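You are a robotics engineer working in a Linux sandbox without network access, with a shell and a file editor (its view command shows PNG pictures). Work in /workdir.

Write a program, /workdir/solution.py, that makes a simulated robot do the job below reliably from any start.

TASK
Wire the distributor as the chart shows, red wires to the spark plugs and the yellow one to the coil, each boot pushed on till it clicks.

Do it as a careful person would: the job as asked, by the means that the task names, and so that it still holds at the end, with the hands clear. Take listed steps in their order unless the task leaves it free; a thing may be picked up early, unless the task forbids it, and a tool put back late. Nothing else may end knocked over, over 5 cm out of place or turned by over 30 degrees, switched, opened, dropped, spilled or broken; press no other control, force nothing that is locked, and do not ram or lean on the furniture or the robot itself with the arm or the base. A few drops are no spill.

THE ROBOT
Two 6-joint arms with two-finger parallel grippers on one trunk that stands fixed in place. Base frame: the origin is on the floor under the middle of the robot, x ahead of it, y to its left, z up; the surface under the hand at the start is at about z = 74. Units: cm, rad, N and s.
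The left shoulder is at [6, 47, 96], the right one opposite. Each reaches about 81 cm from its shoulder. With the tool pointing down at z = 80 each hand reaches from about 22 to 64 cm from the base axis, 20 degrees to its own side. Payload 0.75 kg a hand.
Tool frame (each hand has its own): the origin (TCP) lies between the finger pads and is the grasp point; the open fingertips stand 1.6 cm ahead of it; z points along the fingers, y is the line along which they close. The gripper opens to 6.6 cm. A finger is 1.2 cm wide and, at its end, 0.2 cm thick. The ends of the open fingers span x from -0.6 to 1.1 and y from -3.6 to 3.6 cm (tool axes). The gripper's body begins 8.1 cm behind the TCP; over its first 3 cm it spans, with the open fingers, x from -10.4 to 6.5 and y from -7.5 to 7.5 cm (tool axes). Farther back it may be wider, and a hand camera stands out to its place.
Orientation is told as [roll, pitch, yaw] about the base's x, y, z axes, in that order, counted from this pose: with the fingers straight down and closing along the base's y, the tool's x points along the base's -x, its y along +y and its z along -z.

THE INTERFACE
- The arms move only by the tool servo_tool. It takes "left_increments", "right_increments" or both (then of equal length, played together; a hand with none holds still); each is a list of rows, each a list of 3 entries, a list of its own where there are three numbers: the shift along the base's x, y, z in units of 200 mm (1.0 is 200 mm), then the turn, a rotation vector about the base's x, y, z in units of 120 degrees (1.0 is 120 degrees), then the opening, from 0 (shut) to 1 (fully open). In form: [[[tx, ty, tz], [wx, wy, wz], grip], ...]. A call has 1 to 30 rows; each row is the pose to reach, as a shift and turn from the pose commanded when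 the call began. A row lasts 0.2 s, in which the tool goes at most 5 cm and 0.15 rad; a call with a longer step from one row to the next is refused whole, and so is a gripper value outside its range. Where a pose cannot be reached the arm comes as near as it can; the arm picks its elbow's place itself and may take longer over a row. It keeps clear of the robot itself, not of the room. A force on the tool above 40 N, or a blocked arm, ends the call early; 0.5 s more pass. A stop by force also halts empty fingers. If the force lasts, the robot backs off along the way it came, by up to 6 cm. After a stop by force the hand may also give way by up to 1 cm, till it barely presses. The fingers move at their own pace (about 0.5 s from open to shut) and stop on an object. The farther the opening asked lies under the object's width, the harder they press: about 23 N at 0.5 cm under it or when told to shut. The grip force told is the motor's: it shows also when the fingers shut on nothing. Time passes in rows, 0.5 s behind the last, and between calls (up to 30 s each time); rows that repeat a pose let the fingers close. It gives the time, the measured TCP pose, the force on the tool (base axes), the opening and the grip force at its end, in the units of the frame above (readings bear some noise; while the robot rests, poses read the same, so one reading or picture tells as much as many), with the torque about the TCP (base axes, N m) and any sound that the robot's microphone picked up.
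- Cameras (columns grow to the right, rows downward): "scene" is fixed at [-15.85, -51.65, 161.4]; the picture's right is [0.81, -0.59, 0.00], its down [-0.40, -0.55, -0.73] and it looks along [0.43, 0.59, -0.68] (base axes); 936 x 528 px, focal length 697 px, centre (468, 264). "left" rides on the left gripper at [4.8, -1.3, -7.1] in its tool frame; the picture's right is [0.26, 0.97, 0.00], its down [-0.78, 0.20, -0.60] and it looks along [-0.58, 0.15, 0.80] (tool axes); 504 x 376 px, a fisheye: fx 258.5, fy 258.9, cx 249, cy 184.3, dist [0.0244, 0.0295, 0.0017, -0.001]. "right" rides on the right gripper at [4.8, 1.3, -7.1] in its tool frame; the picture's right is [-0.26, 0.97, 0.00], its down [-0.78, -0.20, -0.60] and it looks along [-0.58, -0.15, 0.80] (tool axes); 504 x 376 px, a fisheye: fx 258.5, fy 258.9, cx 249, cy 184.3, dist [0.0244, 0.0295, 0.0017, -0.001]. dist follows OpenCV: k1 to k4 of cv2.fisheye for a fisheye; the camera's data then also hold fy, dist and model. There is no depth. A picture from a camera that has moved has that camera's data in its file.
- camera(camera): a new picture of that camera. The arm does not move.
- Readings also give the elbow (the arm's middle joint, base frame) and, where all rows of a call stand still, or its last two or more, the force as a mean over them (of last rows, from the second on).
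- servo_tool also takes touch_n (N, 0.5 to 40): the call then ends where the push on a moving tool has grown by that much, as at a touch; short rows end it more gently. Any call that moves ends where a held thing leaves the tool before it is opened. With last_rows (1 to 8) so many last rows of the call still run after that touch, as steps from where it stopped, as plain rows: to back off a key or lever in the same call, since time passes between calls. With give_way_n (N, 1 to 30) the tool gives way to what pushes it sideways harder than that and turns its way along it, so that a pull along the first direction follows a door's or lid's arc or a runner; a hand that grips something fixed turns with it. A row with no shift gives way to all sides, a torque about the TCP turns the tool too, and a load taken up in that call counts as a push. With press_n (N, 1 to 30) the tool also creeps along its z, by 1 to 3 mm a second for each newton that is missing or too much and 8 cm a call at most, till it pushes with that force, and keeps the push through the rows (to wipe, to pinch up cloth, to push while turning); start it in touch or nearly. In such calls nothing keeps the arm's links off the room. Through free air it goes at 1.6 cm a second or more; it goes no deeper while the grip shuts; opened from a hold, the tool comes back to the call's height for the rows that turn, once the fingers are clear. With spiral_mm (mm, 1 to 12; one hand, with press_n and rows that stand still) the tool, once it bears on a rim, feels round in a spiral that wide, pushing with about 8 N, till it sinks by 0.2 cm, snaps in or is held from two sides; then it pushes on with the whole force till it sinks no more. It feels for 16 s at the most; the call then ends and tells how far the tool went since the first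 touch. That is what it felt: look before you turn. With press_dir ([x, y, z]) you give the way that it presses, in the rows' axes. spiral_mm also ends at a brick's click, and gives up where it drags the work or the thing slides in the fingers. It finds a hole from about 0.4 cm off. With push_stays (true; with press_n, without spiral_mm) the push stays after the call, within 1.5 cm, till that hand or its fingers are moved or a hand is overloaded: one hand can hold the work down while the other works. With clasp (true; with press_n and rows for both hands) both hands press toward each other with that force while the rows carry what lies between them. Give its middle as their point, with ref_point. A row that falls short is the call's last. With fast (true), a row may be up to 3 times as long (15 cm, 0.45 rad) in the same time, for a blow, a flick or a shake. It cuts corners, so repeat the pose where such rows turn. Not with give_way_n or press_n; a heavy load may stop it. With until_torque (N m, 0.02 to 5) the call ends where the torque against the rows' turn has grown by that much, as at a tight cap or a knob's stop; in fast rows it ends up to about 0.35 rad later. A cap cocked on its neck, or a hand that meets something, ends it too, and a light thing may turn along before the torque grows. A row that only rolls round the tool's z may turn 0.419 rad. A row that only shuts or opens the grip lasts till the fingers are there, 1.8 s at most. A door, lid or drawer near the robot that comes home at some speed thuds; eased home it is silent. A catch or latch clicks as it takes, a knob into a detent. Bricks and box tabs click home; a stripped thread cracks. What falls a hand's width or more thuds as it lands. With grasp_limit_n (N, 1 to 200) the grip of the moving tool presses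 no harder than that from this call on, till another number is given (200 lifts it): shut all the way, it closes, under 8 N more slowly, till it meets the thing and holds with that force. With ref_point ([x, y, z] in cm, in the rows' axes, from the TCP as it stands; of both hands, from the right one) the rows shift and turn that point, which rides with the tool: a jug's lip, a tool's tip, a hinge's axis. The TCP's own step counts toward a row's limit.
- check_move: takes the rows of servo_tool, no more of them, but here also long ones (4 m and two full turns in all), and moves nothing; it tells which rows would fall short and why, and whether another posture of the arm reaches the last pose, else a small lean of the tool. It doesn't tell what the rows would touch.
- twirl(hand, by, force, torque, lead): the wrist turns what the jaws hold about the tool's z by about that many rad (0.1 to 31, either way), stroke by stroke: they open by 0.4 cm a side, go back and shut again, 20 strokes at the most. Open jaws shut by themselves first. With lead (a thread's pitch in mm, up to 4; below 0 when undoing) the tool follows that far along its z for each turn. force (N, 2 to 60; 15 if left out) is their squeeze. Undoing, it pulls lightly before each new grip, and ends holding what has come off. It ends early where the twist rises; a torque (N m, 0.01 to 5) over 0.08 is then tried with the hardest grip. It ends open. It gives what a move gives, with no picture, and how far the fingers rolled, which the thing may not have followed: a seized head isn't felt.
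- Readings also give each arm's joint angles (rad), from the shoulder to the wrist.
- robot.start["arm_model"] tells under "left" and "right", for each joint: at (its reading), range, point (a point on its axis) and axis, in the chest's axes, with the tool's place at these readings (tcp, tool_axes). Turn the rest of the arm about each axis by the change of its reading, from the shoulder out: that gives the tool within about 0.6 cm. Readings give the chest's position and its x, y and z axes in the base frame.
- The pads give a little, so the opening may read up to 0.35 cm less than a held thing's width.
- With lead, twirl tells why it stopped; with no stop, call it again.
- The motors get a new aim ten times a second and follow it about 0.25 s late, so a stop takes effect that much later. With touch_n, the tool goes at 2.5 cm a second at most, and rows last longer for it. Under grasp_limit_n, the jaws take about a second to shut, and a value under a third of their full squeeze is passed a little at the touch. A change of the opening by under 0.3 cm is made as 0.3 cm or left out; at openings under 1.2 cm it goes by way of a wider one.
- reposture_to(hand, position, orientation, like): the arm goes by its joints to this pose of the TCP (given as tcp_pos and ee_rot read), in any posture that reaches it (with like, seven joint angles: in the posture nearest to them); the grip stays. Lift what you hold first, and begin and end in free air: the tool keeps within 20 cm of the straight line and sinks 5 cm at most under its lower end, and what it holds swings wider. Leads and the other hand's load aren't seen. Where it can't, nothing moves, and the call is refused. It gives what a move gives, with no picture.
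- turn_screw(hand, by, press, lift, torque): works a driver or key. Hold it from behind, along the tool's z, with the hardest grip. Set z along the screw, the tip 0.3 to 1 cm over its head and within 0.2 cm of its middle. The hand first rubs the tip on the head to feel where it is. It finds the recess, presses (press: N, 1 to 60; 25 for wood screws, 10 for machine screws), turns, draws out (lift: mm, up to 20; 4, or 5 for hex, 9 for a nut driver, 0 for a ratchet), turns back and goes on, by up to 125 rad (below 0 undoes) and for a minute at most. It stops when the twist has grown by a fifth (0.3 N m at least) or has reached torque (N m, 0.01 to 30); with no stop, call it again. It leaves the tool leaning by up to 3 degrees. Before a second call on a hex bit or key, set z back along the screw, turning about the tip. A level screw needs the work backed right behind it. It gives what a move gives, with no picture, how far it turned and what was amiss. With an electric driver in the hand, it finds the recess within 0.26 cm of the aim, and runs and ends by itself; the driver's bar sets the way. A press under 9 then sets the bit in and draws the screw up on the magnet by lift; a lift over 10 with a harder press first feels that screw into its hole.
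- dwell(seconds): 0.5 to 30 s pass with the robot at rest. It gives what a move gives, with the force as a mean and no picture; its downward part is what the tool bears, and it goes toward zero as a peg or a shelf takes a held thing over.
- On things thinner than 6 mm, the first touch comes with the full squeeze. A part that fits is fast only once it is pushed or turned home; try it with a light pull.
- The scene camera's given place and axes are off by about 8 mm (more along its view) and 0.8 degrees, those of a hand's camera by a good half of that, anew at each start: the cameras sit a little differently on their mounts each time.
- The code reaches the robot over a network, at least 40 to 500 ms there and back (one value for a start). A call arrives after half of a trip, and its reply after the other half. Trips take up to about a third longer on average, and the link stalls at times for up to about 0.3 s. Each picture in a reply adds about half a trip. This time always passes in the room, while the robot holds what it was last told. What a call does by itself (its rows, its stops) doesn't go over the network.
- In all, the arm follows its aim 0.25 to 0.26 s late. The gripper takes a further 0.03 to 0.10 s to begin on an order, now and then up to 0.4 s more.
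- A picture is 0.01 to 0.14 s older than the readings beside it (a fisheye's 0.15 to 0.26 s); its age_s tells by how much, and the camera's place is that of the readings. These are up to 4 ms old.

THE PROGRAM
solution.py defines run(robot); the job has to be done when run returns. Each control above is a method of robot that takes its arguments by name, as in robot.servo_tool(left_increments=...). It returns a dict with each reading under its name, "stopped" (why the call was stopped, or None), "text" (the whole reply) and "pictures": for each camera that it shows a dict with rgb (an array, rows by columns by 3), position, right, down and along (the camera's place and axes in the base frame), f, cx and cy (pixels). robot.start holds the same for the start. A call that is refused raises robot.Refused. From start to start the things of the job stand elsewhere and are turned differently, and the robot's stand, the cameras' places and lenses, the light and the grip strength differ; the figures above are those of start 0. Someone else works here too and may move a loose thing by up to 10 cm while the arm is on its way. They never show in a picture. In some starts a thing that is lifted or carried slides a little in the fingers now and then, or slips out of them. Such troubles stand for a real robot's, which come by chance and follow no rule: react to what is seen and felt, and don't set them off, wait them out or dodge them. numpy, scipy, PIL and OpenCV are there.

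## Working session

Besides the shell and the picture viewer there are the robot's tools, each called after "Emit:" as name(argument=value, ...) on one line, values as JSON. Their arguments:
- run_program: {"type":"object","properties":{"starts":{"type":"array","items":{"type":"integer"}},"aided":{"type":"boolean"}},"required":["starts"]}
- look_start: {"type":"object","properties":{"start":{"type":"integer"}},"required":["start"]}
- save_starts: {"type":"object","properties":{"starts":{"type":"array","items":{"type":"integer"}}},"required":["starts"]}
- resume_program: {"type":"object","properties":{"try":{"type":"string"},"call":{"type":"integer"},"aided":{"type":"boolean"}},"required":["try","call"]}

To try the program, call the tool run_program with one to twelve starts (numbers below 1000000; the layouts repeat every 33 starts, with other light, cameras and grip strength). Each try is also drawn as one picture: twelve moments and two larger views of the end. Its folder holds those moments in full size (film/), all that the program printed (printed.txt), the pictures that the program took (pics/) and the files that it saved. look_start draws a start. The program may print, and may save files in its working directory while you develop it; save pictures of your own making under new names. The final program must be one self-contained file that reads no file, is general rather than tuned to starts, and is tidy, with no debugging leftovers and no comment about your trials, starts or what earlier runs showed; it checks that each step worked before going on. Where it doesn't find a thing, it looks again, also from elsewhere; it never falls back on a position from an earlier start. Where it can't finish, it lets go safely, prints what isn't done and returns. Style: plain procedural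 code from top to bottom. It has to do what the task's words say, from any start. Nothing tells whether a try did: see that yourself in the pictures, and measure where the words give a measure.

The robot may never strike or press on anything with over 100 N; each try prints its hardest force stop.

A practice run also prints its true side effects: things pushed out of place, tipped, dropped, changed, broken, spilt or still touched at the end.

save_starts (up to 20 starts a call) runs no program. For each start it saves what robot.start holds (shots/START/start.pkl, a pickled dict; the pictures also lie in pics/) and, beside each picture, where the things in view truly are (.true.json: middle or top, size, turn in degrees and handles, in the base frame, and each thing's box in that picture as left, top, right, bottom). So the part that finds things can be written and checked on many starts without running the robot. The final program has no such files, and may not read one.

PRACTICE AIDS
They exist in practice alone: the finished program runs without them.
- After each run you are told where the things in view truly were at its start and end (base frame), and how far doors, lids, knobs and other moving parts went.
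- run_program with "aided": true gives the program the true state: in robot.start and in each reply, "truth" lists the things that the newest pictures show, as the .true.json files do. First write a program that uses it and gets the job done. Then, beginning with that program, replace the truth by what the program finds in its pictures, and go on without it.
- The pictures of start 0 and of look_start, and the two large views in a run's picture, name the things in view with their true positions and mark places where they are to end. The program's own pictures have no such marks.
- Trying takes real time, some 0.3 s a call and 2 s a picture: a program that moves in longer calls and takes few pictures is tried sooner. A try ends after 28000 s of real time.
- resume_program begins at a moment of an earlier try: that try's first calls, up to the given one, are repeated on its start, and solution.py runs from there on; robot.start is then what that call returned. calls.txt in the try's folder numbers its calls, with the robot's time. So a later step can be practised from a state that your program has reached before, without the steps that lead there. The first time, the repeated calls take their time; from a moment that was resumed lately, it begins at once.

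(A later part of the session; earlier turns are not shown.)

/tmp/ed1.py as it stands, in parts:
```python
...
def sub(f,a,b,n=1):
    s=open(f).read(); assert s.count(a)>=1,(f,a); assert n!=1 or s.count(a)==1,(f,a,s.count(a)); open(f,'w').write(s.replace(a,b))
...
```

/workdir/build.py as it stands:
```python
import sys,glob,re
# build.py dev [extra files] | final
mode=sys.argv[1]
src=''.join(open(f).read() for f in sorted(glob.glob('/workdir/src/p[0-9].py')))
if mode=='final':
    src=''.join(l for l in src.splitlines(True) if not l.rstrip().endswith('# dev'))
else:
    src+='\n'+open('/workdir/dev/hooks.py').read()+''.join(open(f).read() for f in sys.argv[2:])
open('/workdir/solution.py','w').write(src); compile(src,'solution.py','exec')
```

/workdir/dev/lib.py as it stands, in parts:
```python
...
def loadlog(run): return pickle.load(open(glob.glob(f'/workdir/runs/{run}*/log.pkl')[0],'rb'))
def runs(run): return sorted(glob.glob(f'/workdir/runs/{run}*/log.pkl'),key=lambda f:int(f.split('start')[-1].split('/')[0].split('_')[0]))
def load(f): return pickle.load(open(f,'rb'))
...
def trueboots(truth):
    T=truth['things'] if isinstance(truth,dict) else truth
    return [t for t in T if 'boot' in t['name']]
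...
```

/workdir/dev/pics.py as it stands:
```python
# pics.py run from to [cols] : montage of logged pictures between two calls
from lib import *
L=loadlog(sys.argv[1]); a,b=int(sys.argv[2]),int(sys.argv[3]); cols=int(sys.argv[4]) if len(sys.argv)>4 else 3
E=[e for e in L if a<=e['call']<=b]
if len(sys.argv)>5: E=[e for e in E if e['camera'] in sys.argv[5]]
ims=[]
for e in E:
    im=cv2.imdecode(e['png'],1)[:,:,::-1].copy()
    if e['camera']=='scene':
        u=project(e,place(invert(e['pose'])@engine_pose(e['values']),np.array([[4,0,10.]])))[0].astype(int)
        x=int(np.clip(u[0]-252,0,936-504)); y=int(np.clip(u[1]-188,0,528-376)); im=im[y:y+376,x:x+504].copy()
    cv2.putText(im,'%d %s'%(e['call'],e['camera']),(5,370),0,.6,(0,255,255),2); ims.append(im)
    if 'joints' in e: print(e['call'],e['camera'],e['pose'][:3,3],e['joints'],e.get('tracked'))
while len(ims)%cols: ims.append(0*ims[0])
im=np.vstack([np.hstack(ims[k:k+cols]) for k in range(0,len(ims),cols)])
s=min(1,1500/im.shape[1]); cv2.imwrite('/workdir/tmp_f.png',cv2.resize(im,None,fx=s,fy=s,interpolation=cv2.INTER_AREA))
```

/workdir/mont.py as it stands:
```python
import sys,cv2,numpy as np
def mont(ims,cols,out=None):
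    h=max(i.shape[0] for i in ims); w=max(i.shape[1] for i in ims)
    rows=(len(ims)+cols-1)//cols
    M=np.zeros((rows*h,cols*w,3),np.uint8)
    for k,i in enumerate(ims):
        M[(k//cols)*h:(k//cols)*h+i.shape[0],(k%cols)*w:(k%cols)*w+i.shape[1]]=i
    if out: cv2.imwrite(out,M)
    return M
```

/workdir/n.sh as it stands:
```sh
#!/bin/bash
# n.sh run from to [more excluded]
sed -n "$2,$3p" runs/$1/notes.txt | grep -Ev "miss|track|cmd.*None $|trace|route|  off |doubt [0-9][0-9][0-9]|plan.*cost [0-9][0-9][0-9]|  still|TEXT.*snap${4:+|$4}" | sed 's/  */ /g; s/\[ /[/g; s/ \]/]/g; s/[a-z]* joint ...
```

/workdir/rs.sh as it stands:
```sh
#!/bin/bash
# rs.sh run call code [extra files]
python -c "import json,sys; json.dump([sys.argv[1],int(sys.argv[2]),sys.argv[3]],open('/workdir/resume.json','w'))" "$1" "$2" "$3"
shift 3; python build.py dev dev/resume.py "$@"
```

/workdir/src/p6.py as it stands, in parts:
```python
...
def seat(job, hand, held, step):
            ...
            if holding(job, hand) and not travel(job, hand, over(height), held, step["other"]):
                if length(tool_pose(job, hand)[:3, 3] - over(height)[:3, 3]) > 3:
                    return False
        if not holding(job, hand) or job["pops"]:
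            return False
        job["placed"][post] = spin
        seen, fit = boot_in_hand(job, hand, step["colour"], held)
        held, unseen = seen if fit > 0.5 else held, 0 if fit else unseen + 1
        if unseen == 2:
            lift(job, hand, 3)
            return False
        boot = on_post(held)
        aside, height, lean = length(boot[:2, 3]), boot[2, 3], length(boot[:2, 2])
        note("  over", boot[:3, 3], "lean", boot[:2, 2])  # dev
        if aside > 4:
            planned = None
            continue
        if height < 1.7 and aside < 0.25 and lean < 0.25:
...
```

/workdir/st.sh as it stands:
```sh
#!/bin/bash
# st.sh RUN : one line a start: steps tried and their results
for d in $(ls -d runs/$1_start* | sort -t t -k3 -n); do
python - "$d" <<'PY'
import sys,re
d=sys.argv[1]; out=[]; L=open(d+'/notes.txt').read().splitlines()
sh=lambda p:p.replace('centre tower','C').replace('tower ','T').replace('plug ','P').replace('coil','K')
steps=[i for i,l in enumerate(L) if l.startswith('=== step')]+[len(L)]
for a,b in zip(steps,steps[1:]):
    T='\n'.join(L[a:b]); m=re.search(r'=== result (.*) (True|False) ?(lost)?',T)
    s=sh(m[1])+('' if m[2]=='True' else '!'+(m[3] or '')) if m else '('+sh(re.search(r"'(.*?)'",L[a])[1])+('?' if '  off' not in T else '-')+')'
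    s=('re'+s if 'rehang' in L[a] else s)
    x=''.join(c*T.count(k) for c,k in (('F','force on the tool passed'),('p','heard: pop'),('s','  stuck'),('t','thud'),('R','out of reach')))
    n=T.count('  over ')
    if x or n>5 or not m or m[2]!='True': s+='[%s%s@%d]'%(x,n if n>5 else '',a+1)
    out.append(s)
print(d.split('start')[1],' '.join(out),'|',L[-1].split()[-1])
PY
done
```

```bash
cd /workdir && ./st.sh 040; grep -n "TEXT.*force" runs/040_start350/notes.txt | cut -c1-200;  W=170 ./n.sh 040_start350 1 700 "option|plan|again|moved" | head -120
```

```text
350 aside aside aside aside P1![24@222] P1 T1[FF@519] | 556
595:   TEXT 552 left joints allow a turn about the tool's z of: [1.92, -4.014] | stops so far: 2, the hardest at 40 N | stopped in row 7 (left hand): the force on the tool passed its limit at 40 N (th
=== step ['tower 1', 'plug 1'] call 327
 held mouth [1.65 0.03 1.19] axis [-0.98 0.02 -0.21] fit 1.00 w 1.62 world [23.73 15.55 75.52 0.42 -0.86 0.28] TRUE [23.7, 15.6, 75.4] y-140 t73
 grip costs []
=== result aside True
=== step ['tower 1', 'plug 1'] call 350
 held mouth [1.41 0.03 0.99] axis [-0.99 0.01 -0.11] fit 0.98 w 1.60 world [23.74 19.37 75.32 0.18 -0.98 0.11] TRUE [23.7, 19.4, 75.1] y-169 t85
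 grip costs []
=== result aside True
=== step ['tower 1', 'plug 1'] call 373
 held mouth [1.7 0.02 1.26] axis [-0.99 0.02 -0.12] fit 1.00 w 1.68 world [23.44 23.31 75.01 0.4 -0.92 0.02] TRUE [23.4, 23.4, 74.9] y-157 t90
 grip costs []
=== result aside True
=== step ['tower 1', 'plug 1'] call 392
 held mouth [1.09 -0.02 0.94] axis [-0.95 0.01 -0.31] fit 0.95 w 1.57 world [24.07 27.35 75.2 0.83 -0.55 -0.05] TRUE [24.1, 27.5, 74.9] y-123 t92
 grip costs []
=== result aside True
=== step ['tower 1', 'plug 1'] call 411
 held mouth [1. 0.07 1.68] axis [-0.8 -0.01 -0.6] fit 0.99 w 1.57 world [24.08 31.12 74.95 0.79 -0.61 0.04] TRUE [24.0, 31.2, 74.9] y-127 t88
 grip costs [5.68 5.58]
 seat plug 1 spin 200 cost 5.7
 upright 0.0 30.0 16.0 0.55 cost -4.9 snag 0.0
 held mouth [1.18 0.01 1.28] axis [-0.99 -0.02 -0.13] fit 0.74 w 1.57 world [47.52 21.52 89.62 -0.01 -0.48 0.88] TRUE [47.6, 21.2, 89.6] y-160 t32
 over [-0.16 0.45 4.38] lean [-0.01 -0.48]
 seat plug 1 spin 200 cost 13.6
 held mouth [1.17 0.03 1.31] axis [-0.99 -0.04 -0.13] fit 0.64 w 1.57 world [47.73 22.07 89.46 -0.02 -0. 1.] TRUE [47.8, 21.8, 89.6] y-155 t3
 over [0.06 0.01 3.96] lean [-0.02 -0.]
 held mouth [1.17 0.02 1.33] axis [-0.99 -0.04 -0.13] fit 0.53 w 1.57 world [47.73 22.12 88.22 -0.01 -0. 1.] TRUE [47.8, 21.8, 88.3] y-155 t3
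 over [0.04 0.04 2.72] lean [-0.01 0.]
 held mouth [0.38 0.03 1.8] axis [-0.99 -0.05 -0.1] fit 0.75 w 1.57 world [47.7 21.44 87.44 -0.01 -0.03 1.] TRUE [47.7, 21.8, 86.8] y-155 t3
 over [0.01 -0.58 1.95] lean [-0.01 -0.03]
 seat plug 1 spin 200 cost 15.5
 held mouth [0.39 0.04 1.81] axis [-0.99 -0.05 -0.1] fit 0.61 w 1.57 world [47.72 22.07 89.48 0. -0. 1.] TRUE [47.8, 22.4, 88.8] y-155 t3
 over [0.01 -0.01 3.99] lean [0. -0.]
 held mouth [0.4 0.03 1.82] axis [-0.99 -0.05 -0.1] fit 0.68 w 1.57 world [47.73 22.07 88.16 0. 0. 1.] TRUE [47.8, 22.4, 87.5] y-155 t3
 over [0.03 -0.02 2.67] lean [0. 0.]
 held mouth [0.39 0.03 1.83] axis [-0.99 -0.05 -0.1] fit 0.76 w 1.57 world [47.84 21.89 87.36 -0. 0.01 1.] TRUE [47.9, 22.2, 86.7] y-155 t2
 over [0.14 -0.22 1.87] lean [-0. 0.01]
 held mouth [0.4 0.03 1.83] axis [-0.99 -0.04 -0.1] fit 0.67 w 1.57 world [47.7 21.89 87.55 0.01 0.01 1.] TRUE [47.7, 22.3, 86.9] y-155 t3
 over [-0.03 -0.21 2.06] lean [0.01 0.01]
 held mouth [0.4 0.02 1.83] axis [-0.99 -0.04 -0.1] fit 0.63 w 1.57 world [47.62 21.88 87.63 0.01 -0. 1.] TRUE [47.6, 22.3, 87.0] y-155 t3
 over [-0.1 -0.2 2.14] lean [0.01 -0.]
 held mouth [0.4 0.02 1.84] axis [-0.99 -0.04 -0.1] fit 0.63 w 1.57 world [47.58 21.87 87.67 0.01 -0. 1.] TRUE [47.6, 22.2, 87.0] y-155 t3
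 over [-0.13 -0.21 2.18] lean [0.01 -0.]
 held mouth [0.59 0.07 2.16] axis [-0.91 -0.1 -0.4] fit 0.98 w 1.57 world [47.48 22.22 87.41 -0.07 0.3 0.95] TRUE [47.6, 22.2, 87.1] y-155 t3
 over [-0.07 -0.49 2.02] lean [-0.07 0.3]
 seat plug 1 spin 200 cost 6.3
 held mouth [0.74 0.25 2.43] axis [-0.84 -0.1 -0.54] fit 0.81 w 1.57 world [47.83 22.4 89.49 -0.01 0.16 0.99] TRUE [47.8, 22.4, 89.5] y-155 t20
 over [0.16 -0.01 4.03] lean [-0.01 0.16]
 held mouth [0.74 0.27 2.43] axis [-0.84 -0.11 -0.54] fit 0.65 w 1.57 world [47.85 22.21 88.27 -0.01 0. 1.] TRUE [47.8, 22.2, 88.3] y-155 t28
 over [0.18 0.12 2.78] lean [-0.01 0.]
 held mouth [0.74 0.29 2.42] axis [-0.84 -0.12 -0.53] fit 0.67 w 1.57 world [47.71 22.07 88.17 -0.01 -0.01 1.] TRUE [47.7, 22.1, 88.2] y-155 t29
 over [0.03 -0. 2.69] lean [-0.01 -0.01]
 held mouth [0.73 0.3 2.43] axis [-0.84 -0.13 -0.54] fit 0.82 w 1.57 world [47.95 22.26 87.07 -0.01 0. 1.] TRUE [47.9, 22.3, 87.1] y-155 t28
 over [0.28 0.17 1.58] lean [-0.01 0.]
 held mouth [0.72 0.3 2.43] axis [-0.83 -0.13 -0.54] fit 0.72 w 1.57 world [47.85 22.29 87.77 -0. 0. 1.] TRUE [47.8, 22.3, 87.8] y-155 t29
 over [0.16 0.2 2.28] lean [-0. 0.]
 held mouth [0.73 0.3 2.43] axis [-0.83 -0.13 -0.54] fit 0.61 w 1.57 world [47.54 22.09 87.88 -0. 0. 1.] TRUE [47.5, 22.1, 87.9] y-156 t29
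 over [-0.15 -0.01 2.39] lean [-0. 0.]
 held mouth [0.72 0.3 2.43] axis [-0.83 -0.13 -0.54] fit 0.74 w 1.57 world [47.78 22.1 87.37 -0.01 0.01 1.] TRUE [47.8, 22.1, 87.3] y-155 t28
 over [0.1 -0.01 1.88] lean [-0.01 0.01]
 held mouth [0.71 0.31 2.44] axis [-0.83 -0.13 -0.54] fit 0.72 w 1.57 world [47.71 22.02 87.54 -0. -0. 1.] TRUE [47.7, 22.0, 87.5] y-155 t29
 over [0.03 -0.06 2.06] lean [-0. -0.]
 held mouth [0.71 0.31 2.44] axis [-0.83 -0.13 -0.54] fit 0.81 w 1.57 world [47.98 22.12 87.33 -0.01 0.01 1.] TRUE [48.0, 22.2, 87.3] y-155 t29
 over [0.31 0.02 1.84] lean [-0.01 0.01]
 held mouth [0.71 0.31 2.44] axis [-0.83 -0.13 -0.54] fit 0.76 w 1.57 world [47.91 22.2 87.71 -0.01 0. 1.] TRUE [47.9, 22.2, 87.7] y-155 t29
 over [0.23 0.1 2.22] lean [-0.01 0.]
 held mouth [0.7 0.32 2.45] axis [-0.83 -0.13 -0.54] fit 0.68 w 1.57 world [47.65 22.05 87.75 0. 0. 1.] TRUE [47.6, 22.1, 87.7] y-155 t29
 over [-0.05 -0.04 2.26] lean [0. 0.]
 held mouth [0.7 0.32 2.45] axis [-0.83 -0.13 -0.54] fit 0.76 w 1.57 world [47.89 22.13 87.31 -0.01 0.01 1.] TRUE [47.9, 22.2, 87.2] y-155 t29
 over [0.22 0.02 1.82] lean [-0.01 0.01]
 held mouth [0.7 0.31 2.46] axis [-0.83 -0.13 -0.55] fit 0.75 w 1.57 world [47.78 22.23 87.61 0. 0. 1.] TRUE [47.8, 22.2, 87.6] y-155 t30
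 over [0.08 0.14 2.12] lean [0. 0.]
=== result plug 1 False 
=== check 0 {'tower 3': 0.86, 'plug 3': 1.0, 'tower 4': 0.75, 'plug 4': 1.0, 'coil': 1.0, 'centre tower': 0.67, 'plug 2': 1.0, 'tower 2': 1.0, 'plug 1': 0.0}
=== step ['tower 1', 'plug 1'] call 488
 held mouth [1.42 0.05 1.5] axis [-0.89 -0. -0.46] fit 1.00 w 1.62 world [24.24 30.91 75. 0.5 -0.86 0.] TRUE [24.2, 31.0, 74.9] y-150 t90
 grip costs [6.2 5.82]
 seat plug 1 spin 200 cost 6.2
 upright 0.0 30.0 16.0 0.55 cost -4.9 snag 0.0
 held mouth [1.41 0.04 1.49] axis [-0.89 0. -0.46] fit 0.71 w 1.62 world [47.73 22.06 89.71 -0. 0. 1.] TRUE [47.7, 22.0, 89.7] y166 t1
 over [0.03 -0.03 4.22] lean [-0. 0.]
 held mouth [1.41 0.04 1.49] axis [-0.89 0. -0.46] fit 0.67 w 1.62 world [47.74 22.06 88.05 -0. -0. 1.] TRUE [47.7, 22.0, 88.0] y166 t1
 over [0.05 -0.02 2.56] lean [-0. -0.]
 held mouth [1.42 0.04 1.49] axis [-0.89 0. -0.46] fit 0.78 w 1.62 world [47.71 22.09 86.67 0. 0. 1.] TRUE [47.7, 22.0, 86.7] y166 t1
 over [0.01 -0. 1.19] lean [0. 0.]
 push [-0.01 0.02 -0.19] [1.6, 1.7, 9.2] TRUE [47.7, 22.0, 86.1] y166 t1
 push [-0.02 0.04 -0.23] [5.9, 0.2, 11.5] TRUE [47.7, 22.0, 86.1] y166 t1
 push [-0.01 0.05 -0.32] [2.4, 0.6, 14.4] TRUE [47.7, 22.0, 86.0] y166 t1
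 push [0.01 0.04 -0.42] [-1.2, 0.5, 17.5] TRUE [47.7, 22.0, 85.9] y166 t1
 cmd left 1 t 1006.8 F [-0.9, -0.8, 16.5] w 1.62 None snap
 push [-0.01 0.06 -0.82] [-0.9, -0.8, 16.5] TRUE [47.7, 22.0, 85.5] y167 t1
 held mouth [1.41 0.04 1.5] axis [-0.89 0. -0.46] fit 0.95 w 1.62 world [47.7 22.05 85.51 0.01 0.01 1.] TRUE [47.7, 22.0, 85.5] y167 t0
 home [-0.01 -0.06 0.03]
=== result plug 1 True 
=== step ['tower 1'] call 521
 held mouth [1.27 0.08 1.64] axis [-0.63 -0.02 -0.77] fit 0.98 w 1.65 world [24.45 20.07 78.03 0.42 0.06 0.9] TRUE [24.4, 20.1, 78.0] y20 t24
 grip costs [0.7 0.76]
 seat tower 1 spin 30 cost 0.7
 held mouth [1.27 0.06 1.64] axis [-0.63 -0.01 -0.77] fit 0.65 w 1.65 world [33.79 12.67 91.05 0.01 -0. 1.] TRUE [33.7, 12.6, 91.1] y43 t2
 over [-0.18 0.04 4.17] lean [0.01 -0.]
 held mouth [1.3 0.06 1.61] axis [-0.64 -0.01 -0.77] fit 0.80 w 1.65 world [33.96 12.53 89.38 -0. -0.01 1.] TRUE [33.9, 12.5, 89.4] y43 t2
 over [0.01 -0.09 2.5] lean [-0. -0.01]
 held mouth [1.31 0.07 1.6] axis [-0.64 -0.01 -0.77] fit 0.87 w 1.65 world [33.96 12.62 88.24 -0. -0. 1.] TRUE [33.9, 12.6, 88.2] y43 t1
 over [0.02 -0.01 1.36] lean [-0. -0.]
 push [-0.04 0.05 -0.19] [0.0, 1.0, 12.1] TRUE [33.9, 12.6, 87.5] y44 t1
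 push [-0.05 0.07 -0.29] [-1.2, -0.4, 10.7] TRUE [33.9, 12.6, 87.4] y44 t1
 push [-0.05 0.07 -0.31] [-6.8, 1.0, 13.2] TRUE [33.9, 12.6, 87.4] y44 t1
 push [-0.05 0.08 -0.54] [-0.4, -2.3, 11.1] TRUE [33.9, 12.6, 87.1] y44 t1
 cmd left 1 t 1060.8 F [-0.9, -4.0, 13.8] w 1.65 None snap
 push [-0.05 0.08 -0.75] [-0.9, -4.0, 13.8] TRUE [33.9, 12.6, 86.9] y44 t1
 held mouth [1.28 0.07 1.62] axis [-0.64 -0.01 -0.77] fit 0.84 w 1.65 world [34.01 12.63 86.87 -0.01 0.01 1.] TRUE [33.9, 12.6, 86.9] y44 t1
 home [0.07 -0.02 -0.01]
=== result tower 1 True 
 TEXT 552   stopped in row 7 (left hand): the force on the tool passed its limit at 40 N
 cmd left 16 t 1068.5 F [4.1, -4.8, -3.8] w 6.61 stopped in row 7 (left hand): the force on the tool passed its limit at 40 N
=== check 0 {'tower 3': 0.86, 'plug 3': 1.0, 'tower 4': 0.86, 'plug 4': 1.0, 'coil': 1.0, 'centre tower': 0.75, 'plug 2': 0.85, 'tower 2': 1.0, 'tower 1': 0.92, 'plug 1':
cpu 49.351560426 calls 556
```

View /workdir/runs/040_start350/film.png

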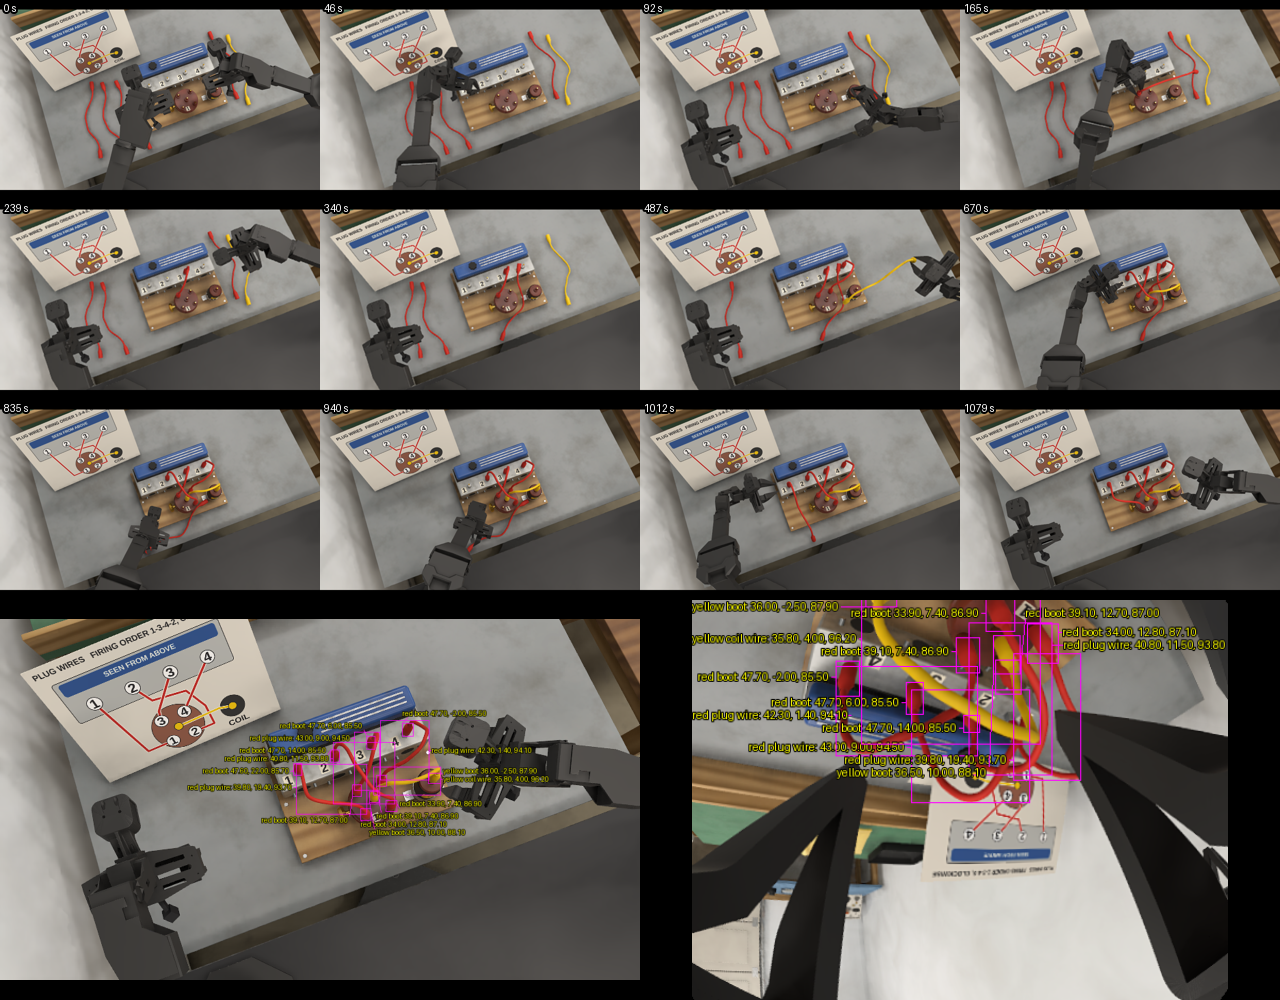

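```bash
cd /workdir && cat > dev/t72.py <<'EOF'
import re,glob,numpy as np,sys
rows=[]
for f in sorted(glob.glob('/workdir/runs/0[234]*_start*/notes.txt')):
    r=int(f.split('/')[-2][:3])
    if r<24 or r in(37,38): continue
    L=open(f).read().splitlines(); cur=None
    for i,l in enumerate(L):
        m=re.search(r'held mouth \[(.*?)\] axis \[(.*?)\] fit ([0-9.]+)',l)
        if m:
            ax=np.array(m[2].split(),float); mo=np.array(m[1].split(),float); sl=np.degrees(np.arctan2(-ax[0],-ax[2]))
            if 'grip costs' in L[i+1]: cur={'f':f.split('/')[-2],'i':i+1,'g':sl,'gm':mo,'o':[],'om':[]}
            elif 'over' in L[i+1] and cur: cur['o'].append(sl); cur['om'].append(mo)
        if l.startswith('=== result') and cur:
            if cur['o']: cur['res']=l[11:]; rows.append(cur)
            cur=None
print(len(rows))
for c in rows:
    d=np.abs(np.array(c['o'])-c['g']).max(); dm=np.linalg.norm(c['om'][0]-c['gm'])
    if d>10 or max(c['o'])>70 or dm>0.35 or 'False' in c['res']: print(c['f'],c['i'],'grip %.0f'%c['g'],'dm %.2f'%dm,'over',np.round(c['o']).astype(int)[:9],len(c['o']),c['res'])
EOF
python dev/t72.py; sed -n 585,603p runs/040_start350/notes.txt | cut -c1-220; python dev/pics.py 040_start350 218 232 3 >/dev/null; python - <<'EOF'
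import pickle
L=pickle.load(open('/workdir/runs/040_start350/log.pkl','rb')); print([(e['call'],e['camera']) for e in L[-8:]])
EOF
```

```text
977
029_start104 994 grip 41 dm 0.46 over [43 43 43] 3 plug 1 True 
032_start201 429 grip 61 dm 0.65 over [76 76 76 76] 4 coil True 
033_start298 671 grip 41 dm 0.01 over [41 41 41 22 22 22 23] 7 plug 2 True 
033_start300 432 grip 61 dm 0.73 over [34 34 34 34 34] 5 coil True 
033_start307 361 grip 41 dm 0.00 over [41 41 41 41 41 41 41 41 41] 9 tower 4 False 
034_start300 182 grip 58 dm 0.01 over [58 59 59 59 59 59 59 59 59] 9 tower 3 False 
034_start300 869 grip 44 dm 0.03 over [44 44 44 44 44 44 44 44 45] 9 plug 2 False 
034_start307 524 grip 38 dm 0.04 over [39 39 39 39 39 39 39 39 39] 9 centre tower False 
034_start307 3038 grip 68 dm 0.29 over [70 70 70] 3 coil True 
034_start307 3305 grip 45 dm 0.02 over [45 46 46 46 46 46 46 46 46] 9 plug 1 False 
034_start310 360 grip 47 dm 0.01 over [47 47 47 47 47 47 46 46 46] 9 plug 4 False 
034_start310 1006 grip 39 dm 0.03 over [40 40 40 39 39 39 39 39 39] 9 plug 2 False 
034_start311 174 grip 48 dm 0.01 over [48 48 48 48 48 48 48 48 48] 9 tower 3 False 
034_start311 1396 grip 41 dm 0.02 over [41 41 41 41 41 41 41 41 41] 9 centre tower False 
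034_start312 175 grip 47 dm 0.02 over [47 47 47 47 47 47 47 47 47] 9 plug 3 False 
034_start312 808 grip 46 dm 0.02 over [46 46 46 46 46 46 46 46 46] 9 plug 2 False 
034_start313 347 grip 47 dm 0.00 over [47 47 47 47 47 46 46 46 46] 10 plug 4 False 
034_start313 892 grip 47 dm 0.01 over [47 47 47 47 47 47 47 47 47] 10 plug 2 False 
034_start314 1067 grip 47 dm 0.03 over [47 47 47 48 47 48 48 48 48] 9 tower 4 False 
034_start314 1672 grip 46 dm 0.01 over [46 46 47 47 47 47 51 51 51] 12 tower 1 False 
034_start315 505 grip 47 dm 0.02 over [47 47 47 46 46 46 46 45 45] 9 plug 4 False 
034_start315 1804 grip 38 dm 0.21 over [41 41 41 41 41 41 41 41 41] 9 plug 1 False 
035_start318 519 grip 47 dm 0.03 over [48 61 50 50 50 50] 6 tower 4 True 
036_start307 577 grip 41 dm 0.05 over [42 42 42 42 42 42 42 42 42] 9 centre tower False 
036_start307 975 grip 62 dm 0.72 over [64 64 63 63 63] 5 tower 2 False 
036_start307 1190 grip 62 dm 0.69 over [64] 1 tower 2 False 
036_start307 3026 grip 48 dm 0.01 over [48 48 48 48 48 48 47 47 48] 9 plug 1 False 
036_start314 1226 grip 48 dm 0.04 over [48 48 48 49 49 49 49 49 49] 9 tower 4 False 
036_start314 1899 grip 46 dm 0.04 over [46 47 47 47 47 47 47 47 47] 9 plug 1 False 
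036_start315 530 grip 46 dm 0.02 over [46 46 46 37 37 37 36 36 36] 9 plug 4 False 
036_start315 1204 grip 57 dm 0.02 over [57 57 57 57 57 57 57 56 57] 9 plug 1 False 
036_start326 186 grip 47 dm 0.02 over [46 46 46 46 46 46 46 46 46] 10 plug 3 False 
036_start326 808 grip 47 dm 0.02 over [47 47 47 48 48 48 49 49 49] 9 centre tower False 
036_start327 399 grip 47 dm 0.03 over [47 47 47 47 47 47 47 47 47] 9 plug 4 False 
036_start327 763 grip 41 dm 1.12 over [71] 1 tower 4 False 
036_start327 1400 grip 45 dm 0.05 over [46 46 46 46 46 46 46 46 46] 9 plug 1 False 
036_start328 183 grip 41 dm 0.01 over [41 41 40 40 39 39 39 38 38] 9 plug 3 False 
036_start328 665 grip 45 dm 0.06 over [45 45 45 45 45 45 45 45 45] 9 centre tower False 
036_start329 510 grip 41 dm 0.04 over [41 42 42 42 42 42 42 43 43] 9 centre tower False 
036_start329 1248 grip 40 dm 0.02 over [40 41 41 41 41 41 41 41 41] 9 plug 1 False 
036_start330 757 grip 58 dm 0.04 over [58 58 58 57 64 64 64 65 65] 10 centre tower False 
036_start330 1895 grip 47 dm 0.01 over [47 47 47 47 47 47 47 47 47] 9 plug 1 False 
040_start350 249 grip 53 dm 0.44 over [83 83 83 84 84 84 84 84 84] 24 plug 1 False 
track left blur 2.6 [204] [482] chi2 2.1
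  still 0.84
  held mouth [1.28 0.07 1.62] axis [-0.64 -0.01 -0.77] fit 0.84 w 1.65 world [34.01 12.63 86.87 -0.01  0.01  1.  ] TRUE [33.9, 12.6, 86.9] y44 t1
  home [ 0.07 -0.02 -0.01]
  cmd left 2 t 1063.8 F [1.4, 0.7, -0.3] w 2.94 None 
  cmd left 9 t 1066.2 F [13.9, -19.3, -21.0] w 2.94 None 
   miss [-0.75  0.03 -1.98] mrad [-11.  42.  14. -16.  -7.  16.] moved [  79. -187.   64.  196.  111. -163.] at [-0.65  0.05  2.2  -0.91  0.57  1.51]
=== result tower 1 True 
track scene blur 0.8 [578] [907] chi2 0.0
  route [0 0 0 0] cost 144 cable lack 2.9
   TEXT 552 left joints allow a turn about the tool's z of: [1.92, -4.014] | stops so far: 2, the hardest at 40 N | stopped in row 7 (left hand): the force on the tool passed its limit at 40 N (the readings are from afte
  cmd left 16 t 1068.5 F [4.1, -4.8, -3.8] w 6.61 stopped in row 7 (left hand): the force on the tool passed its limit at 40 N (the readings are from after the stop); the commanded pose is now the measured one 
track left blur 3.0 [292] [639] chi2 0.5
  route [0 0 1 0] cost 50 cable lack 0.0
  cmd left 20 t 1073.5 F [3.2, 1.1, -6.5] w 6.61 None 
   miss [ 0.4  -0.14  0.86] mrad [-17.  -5. -20.  18.  -5.  -4.] moved [ 689. -508. -194.  648.  772. -984.] at [-0.02 -0.42  1.93  0.05  1.44  0.01]
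  route [0 0 1 0] cost 62 cable lack 0.0
  cmd right 20 t 1078.3 F [-6.0, -13.1, -4.0] w 6.61 None 
   miss [ 0.03 -0.06 -0.11] mrad [-1.  1.  1.  1.  2.  2.] moved [1095.  724. -679. -152. -320.  335.] at [ 1.09  0.3   1.25 -0.15  1.12  0.36]
[(534, 'left'), (536, 'left'), (538, 'left'), (540, 'left'), (548, 'left'), (551, 'scene'), (553, 'left'), (556, 'right')]Traceback (most recent call last):
  File "/workdir/dev/pics.py", line 15, in <module>
    im=np.vstack([np.hstack(ims[k:k+cols]) for k in range(0,len(ims),cols)])
    return _nx.concatenate(arrs, 0, dtype=dtype, casting=casting)
           ~~~~~~~~~~~~~~~^^^^^^^^^^^^^^^^^^^^^^^^^^^^^^^^^^^^^^^
ValueError: need at least one array to concatenate
```

```bash
cd /workdir && python dev/pics.py 040_start350 536 556 3 >/dev/null; sed -n 519,560p runs/040_start350/notes.txt | cut -c1-160 | grep -E "plan|route|seat|cmd"; echo; grep -h -B2 "^=== result.*True" runs/03[59]_start*/notes.txt | grep "miss" | awk -F'[][]' '{split($2,a," "); print sqrt(a[1]^2+a[2]^2+a[3]^2)}' | sort -n | awk '{v[NR]=$1} END{print NR, v[int(NR/2)], v[int(NR*0.9)], v[NR-3], v[NR-2], v[NR-1], v[NR]}'
```

```text
  route [11  0  1  0] cost 106 cable lack 1.3
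  cmd left 30 t 1019.2 F [5.7, -15.7, 2.5] w 6.61 None 
  cmd left 9 t 1021.6 F [1.7, -15.7, 3.5] w 6.61 None 
  plan left [25.42 21.02 76.23  0.64  0.14  0.76] cost 5.4 slant 47 depth 1.0 skew 0 aside 0.0 roll 340 gap 0.60
  plan left [25.42 21.02 76.23  0.64  0.14  0.76] cost 5.4 slant 47 depth 1.0 skew 0 aside 0.0 roll 340 gap 0.60
  route [0 0 1 0] cost 57 cable lack 1.6
  cmd left 13 t 1026.2 F [-1.1, 0.9, 4.4] w 6.61 None 
  plan left [24.36 20.2  78.14  0.47  0.05  0.9 ] cost 1.9 slant 40 depth 0.3 skew 0 aside 0.0 roll 110 gap 1.24
  route [ 5 10  0  0] cost 103 cable lack 1.9
  cmd left 30 t 1034.8 F [10.2, -5.1, -5.9] w 6.61 None 
  cmd left 8 t 1037.0 F [0.7, -0.6, 4.5] w 6.61 None 
  cmd left 2 t 1040.0 F [2.1, -0.6, 3.8] w 3.39 None 
  cmd left 9 t 1042.4 F [4.1, -1.3, 4.3] w 3.39 None 
  cmd left 2 t 1044.8 F [3.1, -0.2, 3.5] w 1.65 None 
  seat tower 1 spin 30 cost 0.7
  route [11  0  1  0] cost 73 cable lack 0.3
  cmd left 20 t 1049.8 F [-5.9, 7.9, 0.6] w 1.65 None 
  cmd left 7 t 1052.3 F [3.1, -1.1, 5.4] w 1.65 None 

245 0.282312 0.451331 0.72118 0.729383 0.775177 1.11562
```

View /workdir/tmp_f.png

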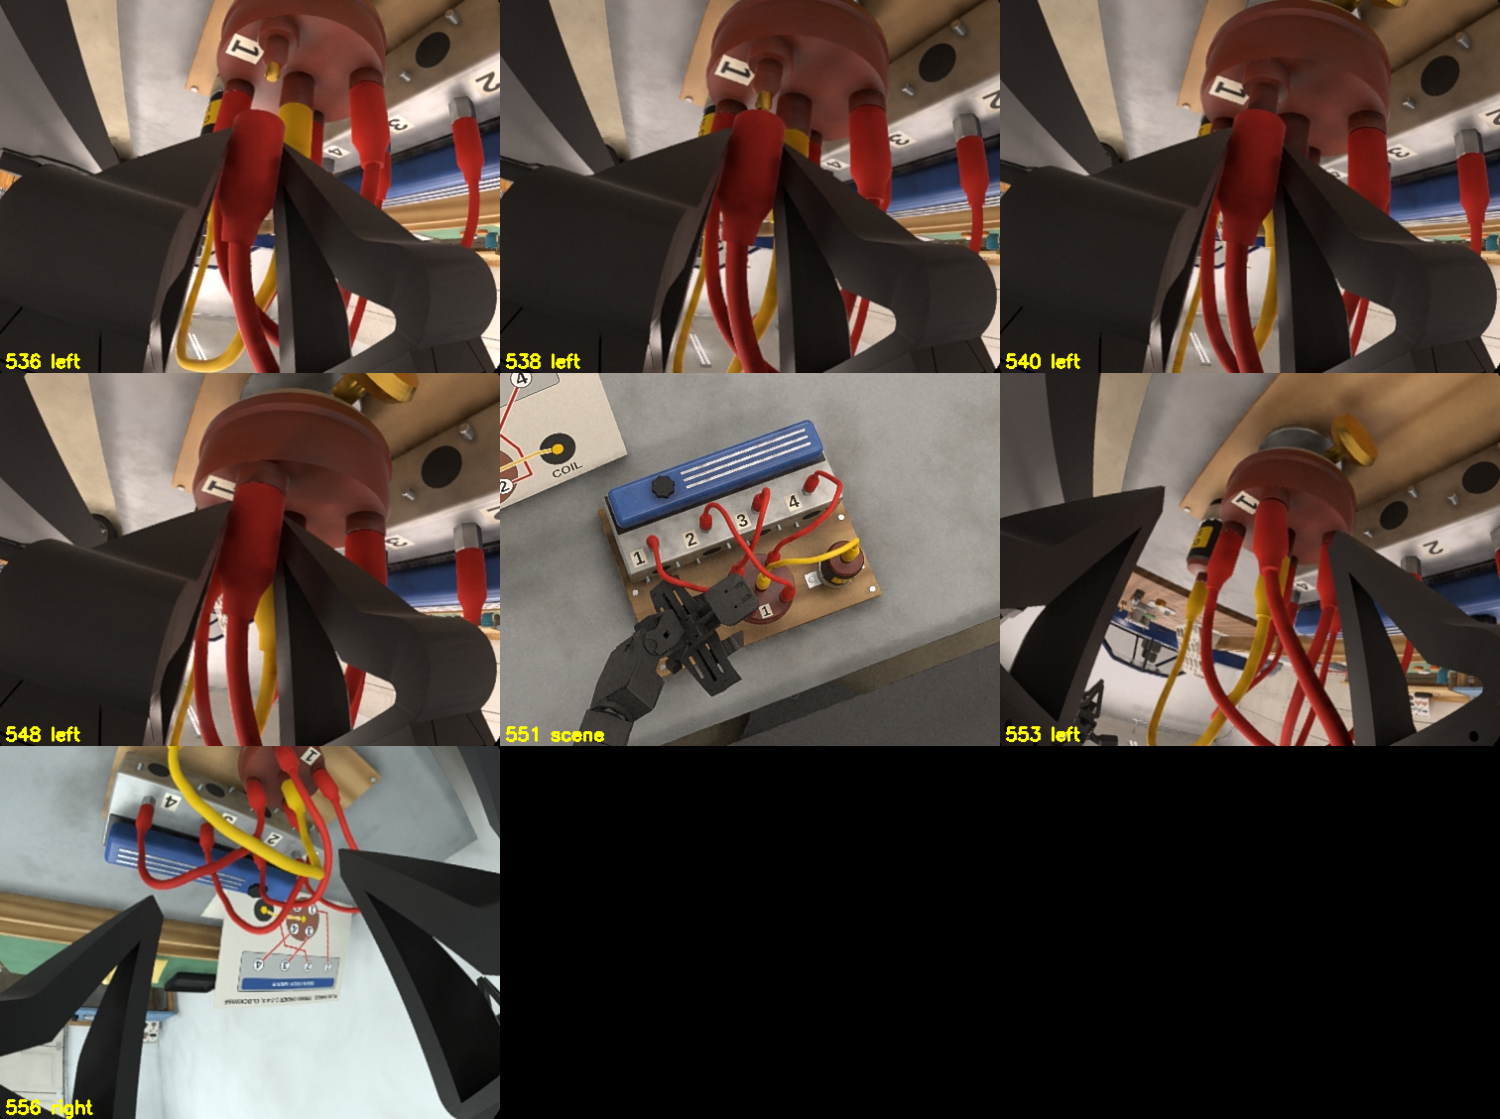

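```bash
cd /workdir && cat > dev/t73.py <<'EOF'
exec(open('/workdir/dev/lib.py').read())
L=loadlog('040_start350')
for e in L[-9:]:
    print(e['call'],e['camera'],[(t['centre'],t['tilt']) for t in trueboots(e['truth']) if t['centre'][1]>12 and (t['centre'][1]>20 or t['centre'][0]<35)])
# end heights of all seated boots over normal runs
import collections
C=collections.Counter()
for r in ('029','030','031','033','035','039'):
  for f in runs(r):
    e=load(f)[-1]
    for t in trueboots(e['truth']):
        if t['centre'][2]>84: C[(round(t['centre'][2],1))]+=1
print(sorted(C.items()))
EOF
python dev/t73.py; ls runs/040_start350; tail -5 runs/040_start350/calls.txt
```

```text
532 left [([47.7, 22.0, 85.5], 0), ([24.3, 20.1, 78.0], 25)]
534 left [([47.7, 22.0, 85.5], 0), ([24.4, 20.1, 78.0], 24)]
536 left [([47.7, 22.0, 85.5], 0), ([33.7, 12.6, 91.1], 2)]
538 left [([47.7, 22.0, 85.5], 0), ([33.9, 12.5, 89.4], 2)]
540 left [([47.7, 22.0, 85.5], 0), ([33.9, 12.6, 88.2], 1)]
548 left [([47.7, 22.0, 85.5], 0), ([33.9, 12.6, 86.9], 1)]
551 scene [([47.4, 22.1, 85.6], 11), ([34.0, 13.0, 87.0], 14)]
553 left [([47.3, 22.0, 85.6], 14), ([34.0, 13.0, 87.1], 14)]
556 right [([47.6, 22.0, 85.7], 4), ([34.0, 12.8, 87.1], 9)]
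[(85.5, 240), (85.6, 46), (86.9, 262), (87.0, 23), (87.9, 69), (88.0, 3), (88.1, 62), (88.2, 9)]
calls.txt
film
film.png
log.pkl
notes.txt
pics
printed.txt
solution.py
552 1068.5 s servo_tool
553 1068.6 s camera
554 1073.5 s servo_tool
555 1078.3 s servo_tool
556 1078.4 s camera
```

```bash
cd /workdir && ./rs.sh 040_start350 556 "park(job,'right'); robot_=job['robot']; robot_.dwell(seconds=10); look(job,'scene'); note([(t['centre'],t['tilt']) for t in TRUTH[0] if 'boot' in t['name']] if isinstance(TRUTH[0],list) else [(t['centre'],t['tilt']) for t in TRUTH[0]['things'] if 'boot' in t['name']])"; grep -n "TEXT 552" runs/040_start350/notes.txt
```

```text
595:   TEXT 552 left joints allow a turn about the tool's z of: [1.92, -4.014] | stops so far: 2, the hardest at 40 N | stopped in row 7 (left hand): the force on the tool passed its limit at 40 N (the readings are from after the stop); the commanded pose is now the measured one
```

Emit:
resume_program(try="040_start350", call=556, aided=true)

```text
start 350: the program ran to its end; ended at 1097 s after 4 calls; force stops 1, the hardest at 44 N; side effects: none; picture: runs/041_start350/film.png
truly, at the start (base frame, cm): red plug wire middle [40.1, 35.3, 74.4]; red boot middle [25.7, 30.9, 74.9], turned -82.0 degrees; red boot middle [55.2, 34.8, 74.9], turned -82.0 degrees; red plug wire middle [41.7, 43.3, 74.4]; red boot middle [26.9, 40.5, 74.9], turned -89.0 degrees; red boot middle [56.7, 41.2, 74.9], turned -89.0 degrees; red plug wire middle [44.5, 51.0, 74.4]; red boot middle [29.4, 51.3, 74.9], turned -100.0 degrees; red boot middle [58.7, 45.9, 74.9], turned -100.0 degrees; red plug wire middle [47.4, -15.7, 74.4]; red boot middle [32.6, -12.9, 74.9], turned -91.0 degrees; red boot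 middle [62.4, -13.5, 74.9], turned -91.0 degrees; yellow coil wire middle [42.9, -21.0, 74.4]; yellow boot middle [28.4, -16.7, 74.9], turned -97.0 degrees; yellow boot middle [57.9, -20.5, 74.9], turned -97.0 degrees
truly, at the end (base frame, cm): red plug wire middle [43.0, 8.9, 94.5]; red boot middle [39.1, 12.7, 87.0], turned 100.0 degrees; red boot middle [47.7, 6.0, 85.5], turned -81.0 degrees; red plug wire middle [42.3, 1.4, 94.1]; red boot middle [47.7, -2.0, 85.5], turned -33.0 degrees; red boot middle [39.1, 7.4, 86.9], turned 85.0 degrees; red plug wire middle [40.8, 11.5, 93.8]; red boot middle [33.9, 7.4, 86.9], turned -66.0 degrees; red boot middle [47.7, 14.0, 85.5], turned 94.0 degrees; red plug wire middle [36.6, 21.7, 85.9]; red boot middle [47.6, 21.9, 85.6], turned -166.0 degrees; red boot middle [25.2, 23.9, 76.2], turned -31.0 degrees; yellow coil wire middle [36.2, 4.1, 96.2]; yellow boot middle [36.7, 10.1, 88.2], turned -103.0 degrees; yellow boot middle [36.0, -2.5, 87.9], turned 102.0 degrees
```

```bash
cd /workdir && cat > dev/t74.py <<'EOF'
exec(open('/workdir/dev/lib.py').read())
L=loadlog('040_start350')
ims=[]
for e in L:
    if e['call'] in (551,):
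        im=cv2.imdecode(e['png'],1)[:,:,::-1][200:500,350:750]
        ims.append(np.uint8(255*(cv2.resize(im,None,fx=2,fy=2,interpolation=cv2.INTER_CUBIC)/255.)**0.6))
    if e['call'] in (534,):
        im=cv2.imdecode(e['png'],1)[:,:,::-1]
        ims.append(np.uint8(255*(cv2.resize(im,(800,600),interpolation=cv2.INTER_CUBIC)/255.)**0.6))
cv2.imwrite('/workdir/tmp_f.png',np.hstack(ims))
EOF
python dev/t74.py
```

```text
(no output)
```

View /workdir/tmp_f.png

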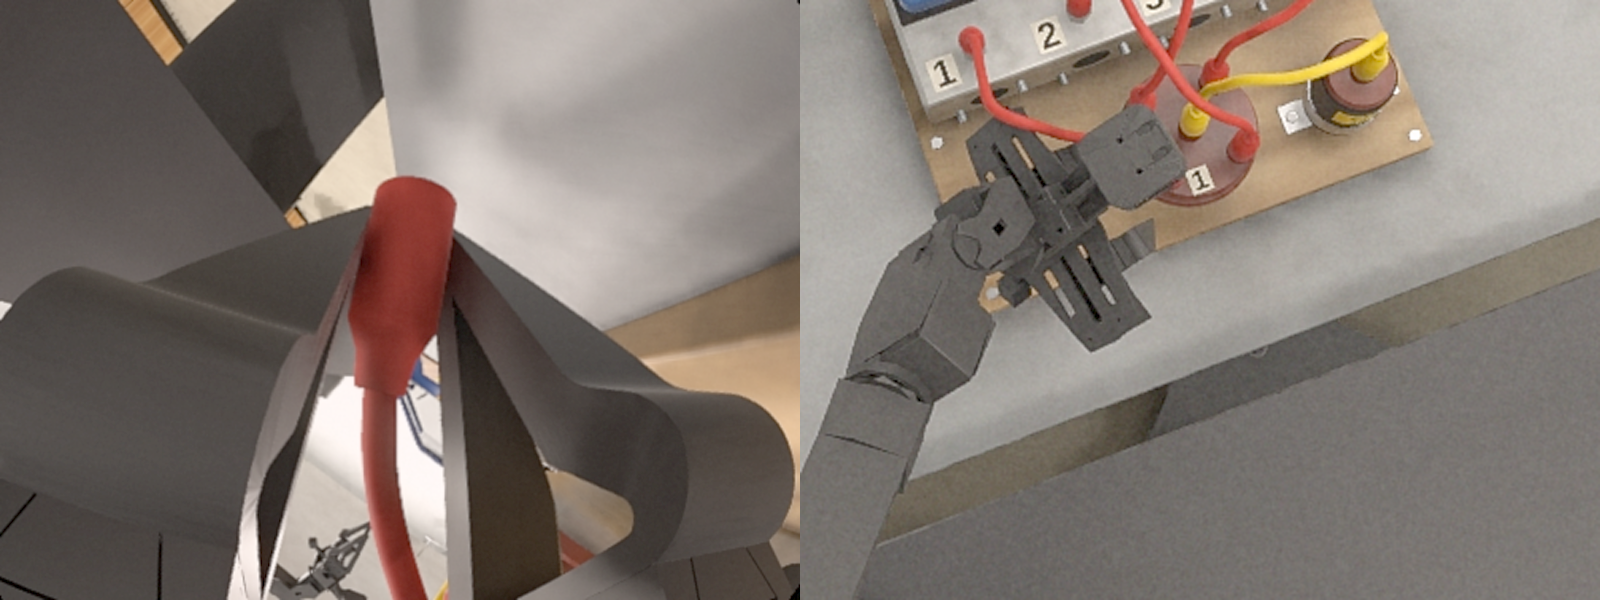

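```bash
cd /workdir && cat > /tmp/e1.py <<'EOF'
exec(open('/tmp/ed1.py').read())
sub('src/p6.py','''        if unseen == 2:
''','''        if unseen == 2 or held[2, 2] > -0.17:  # out of sight, or pivoted till it stands across the fingers
''')
EOF
python /tmp/e1.py; python build.py dev
```

```text
(no output)
```

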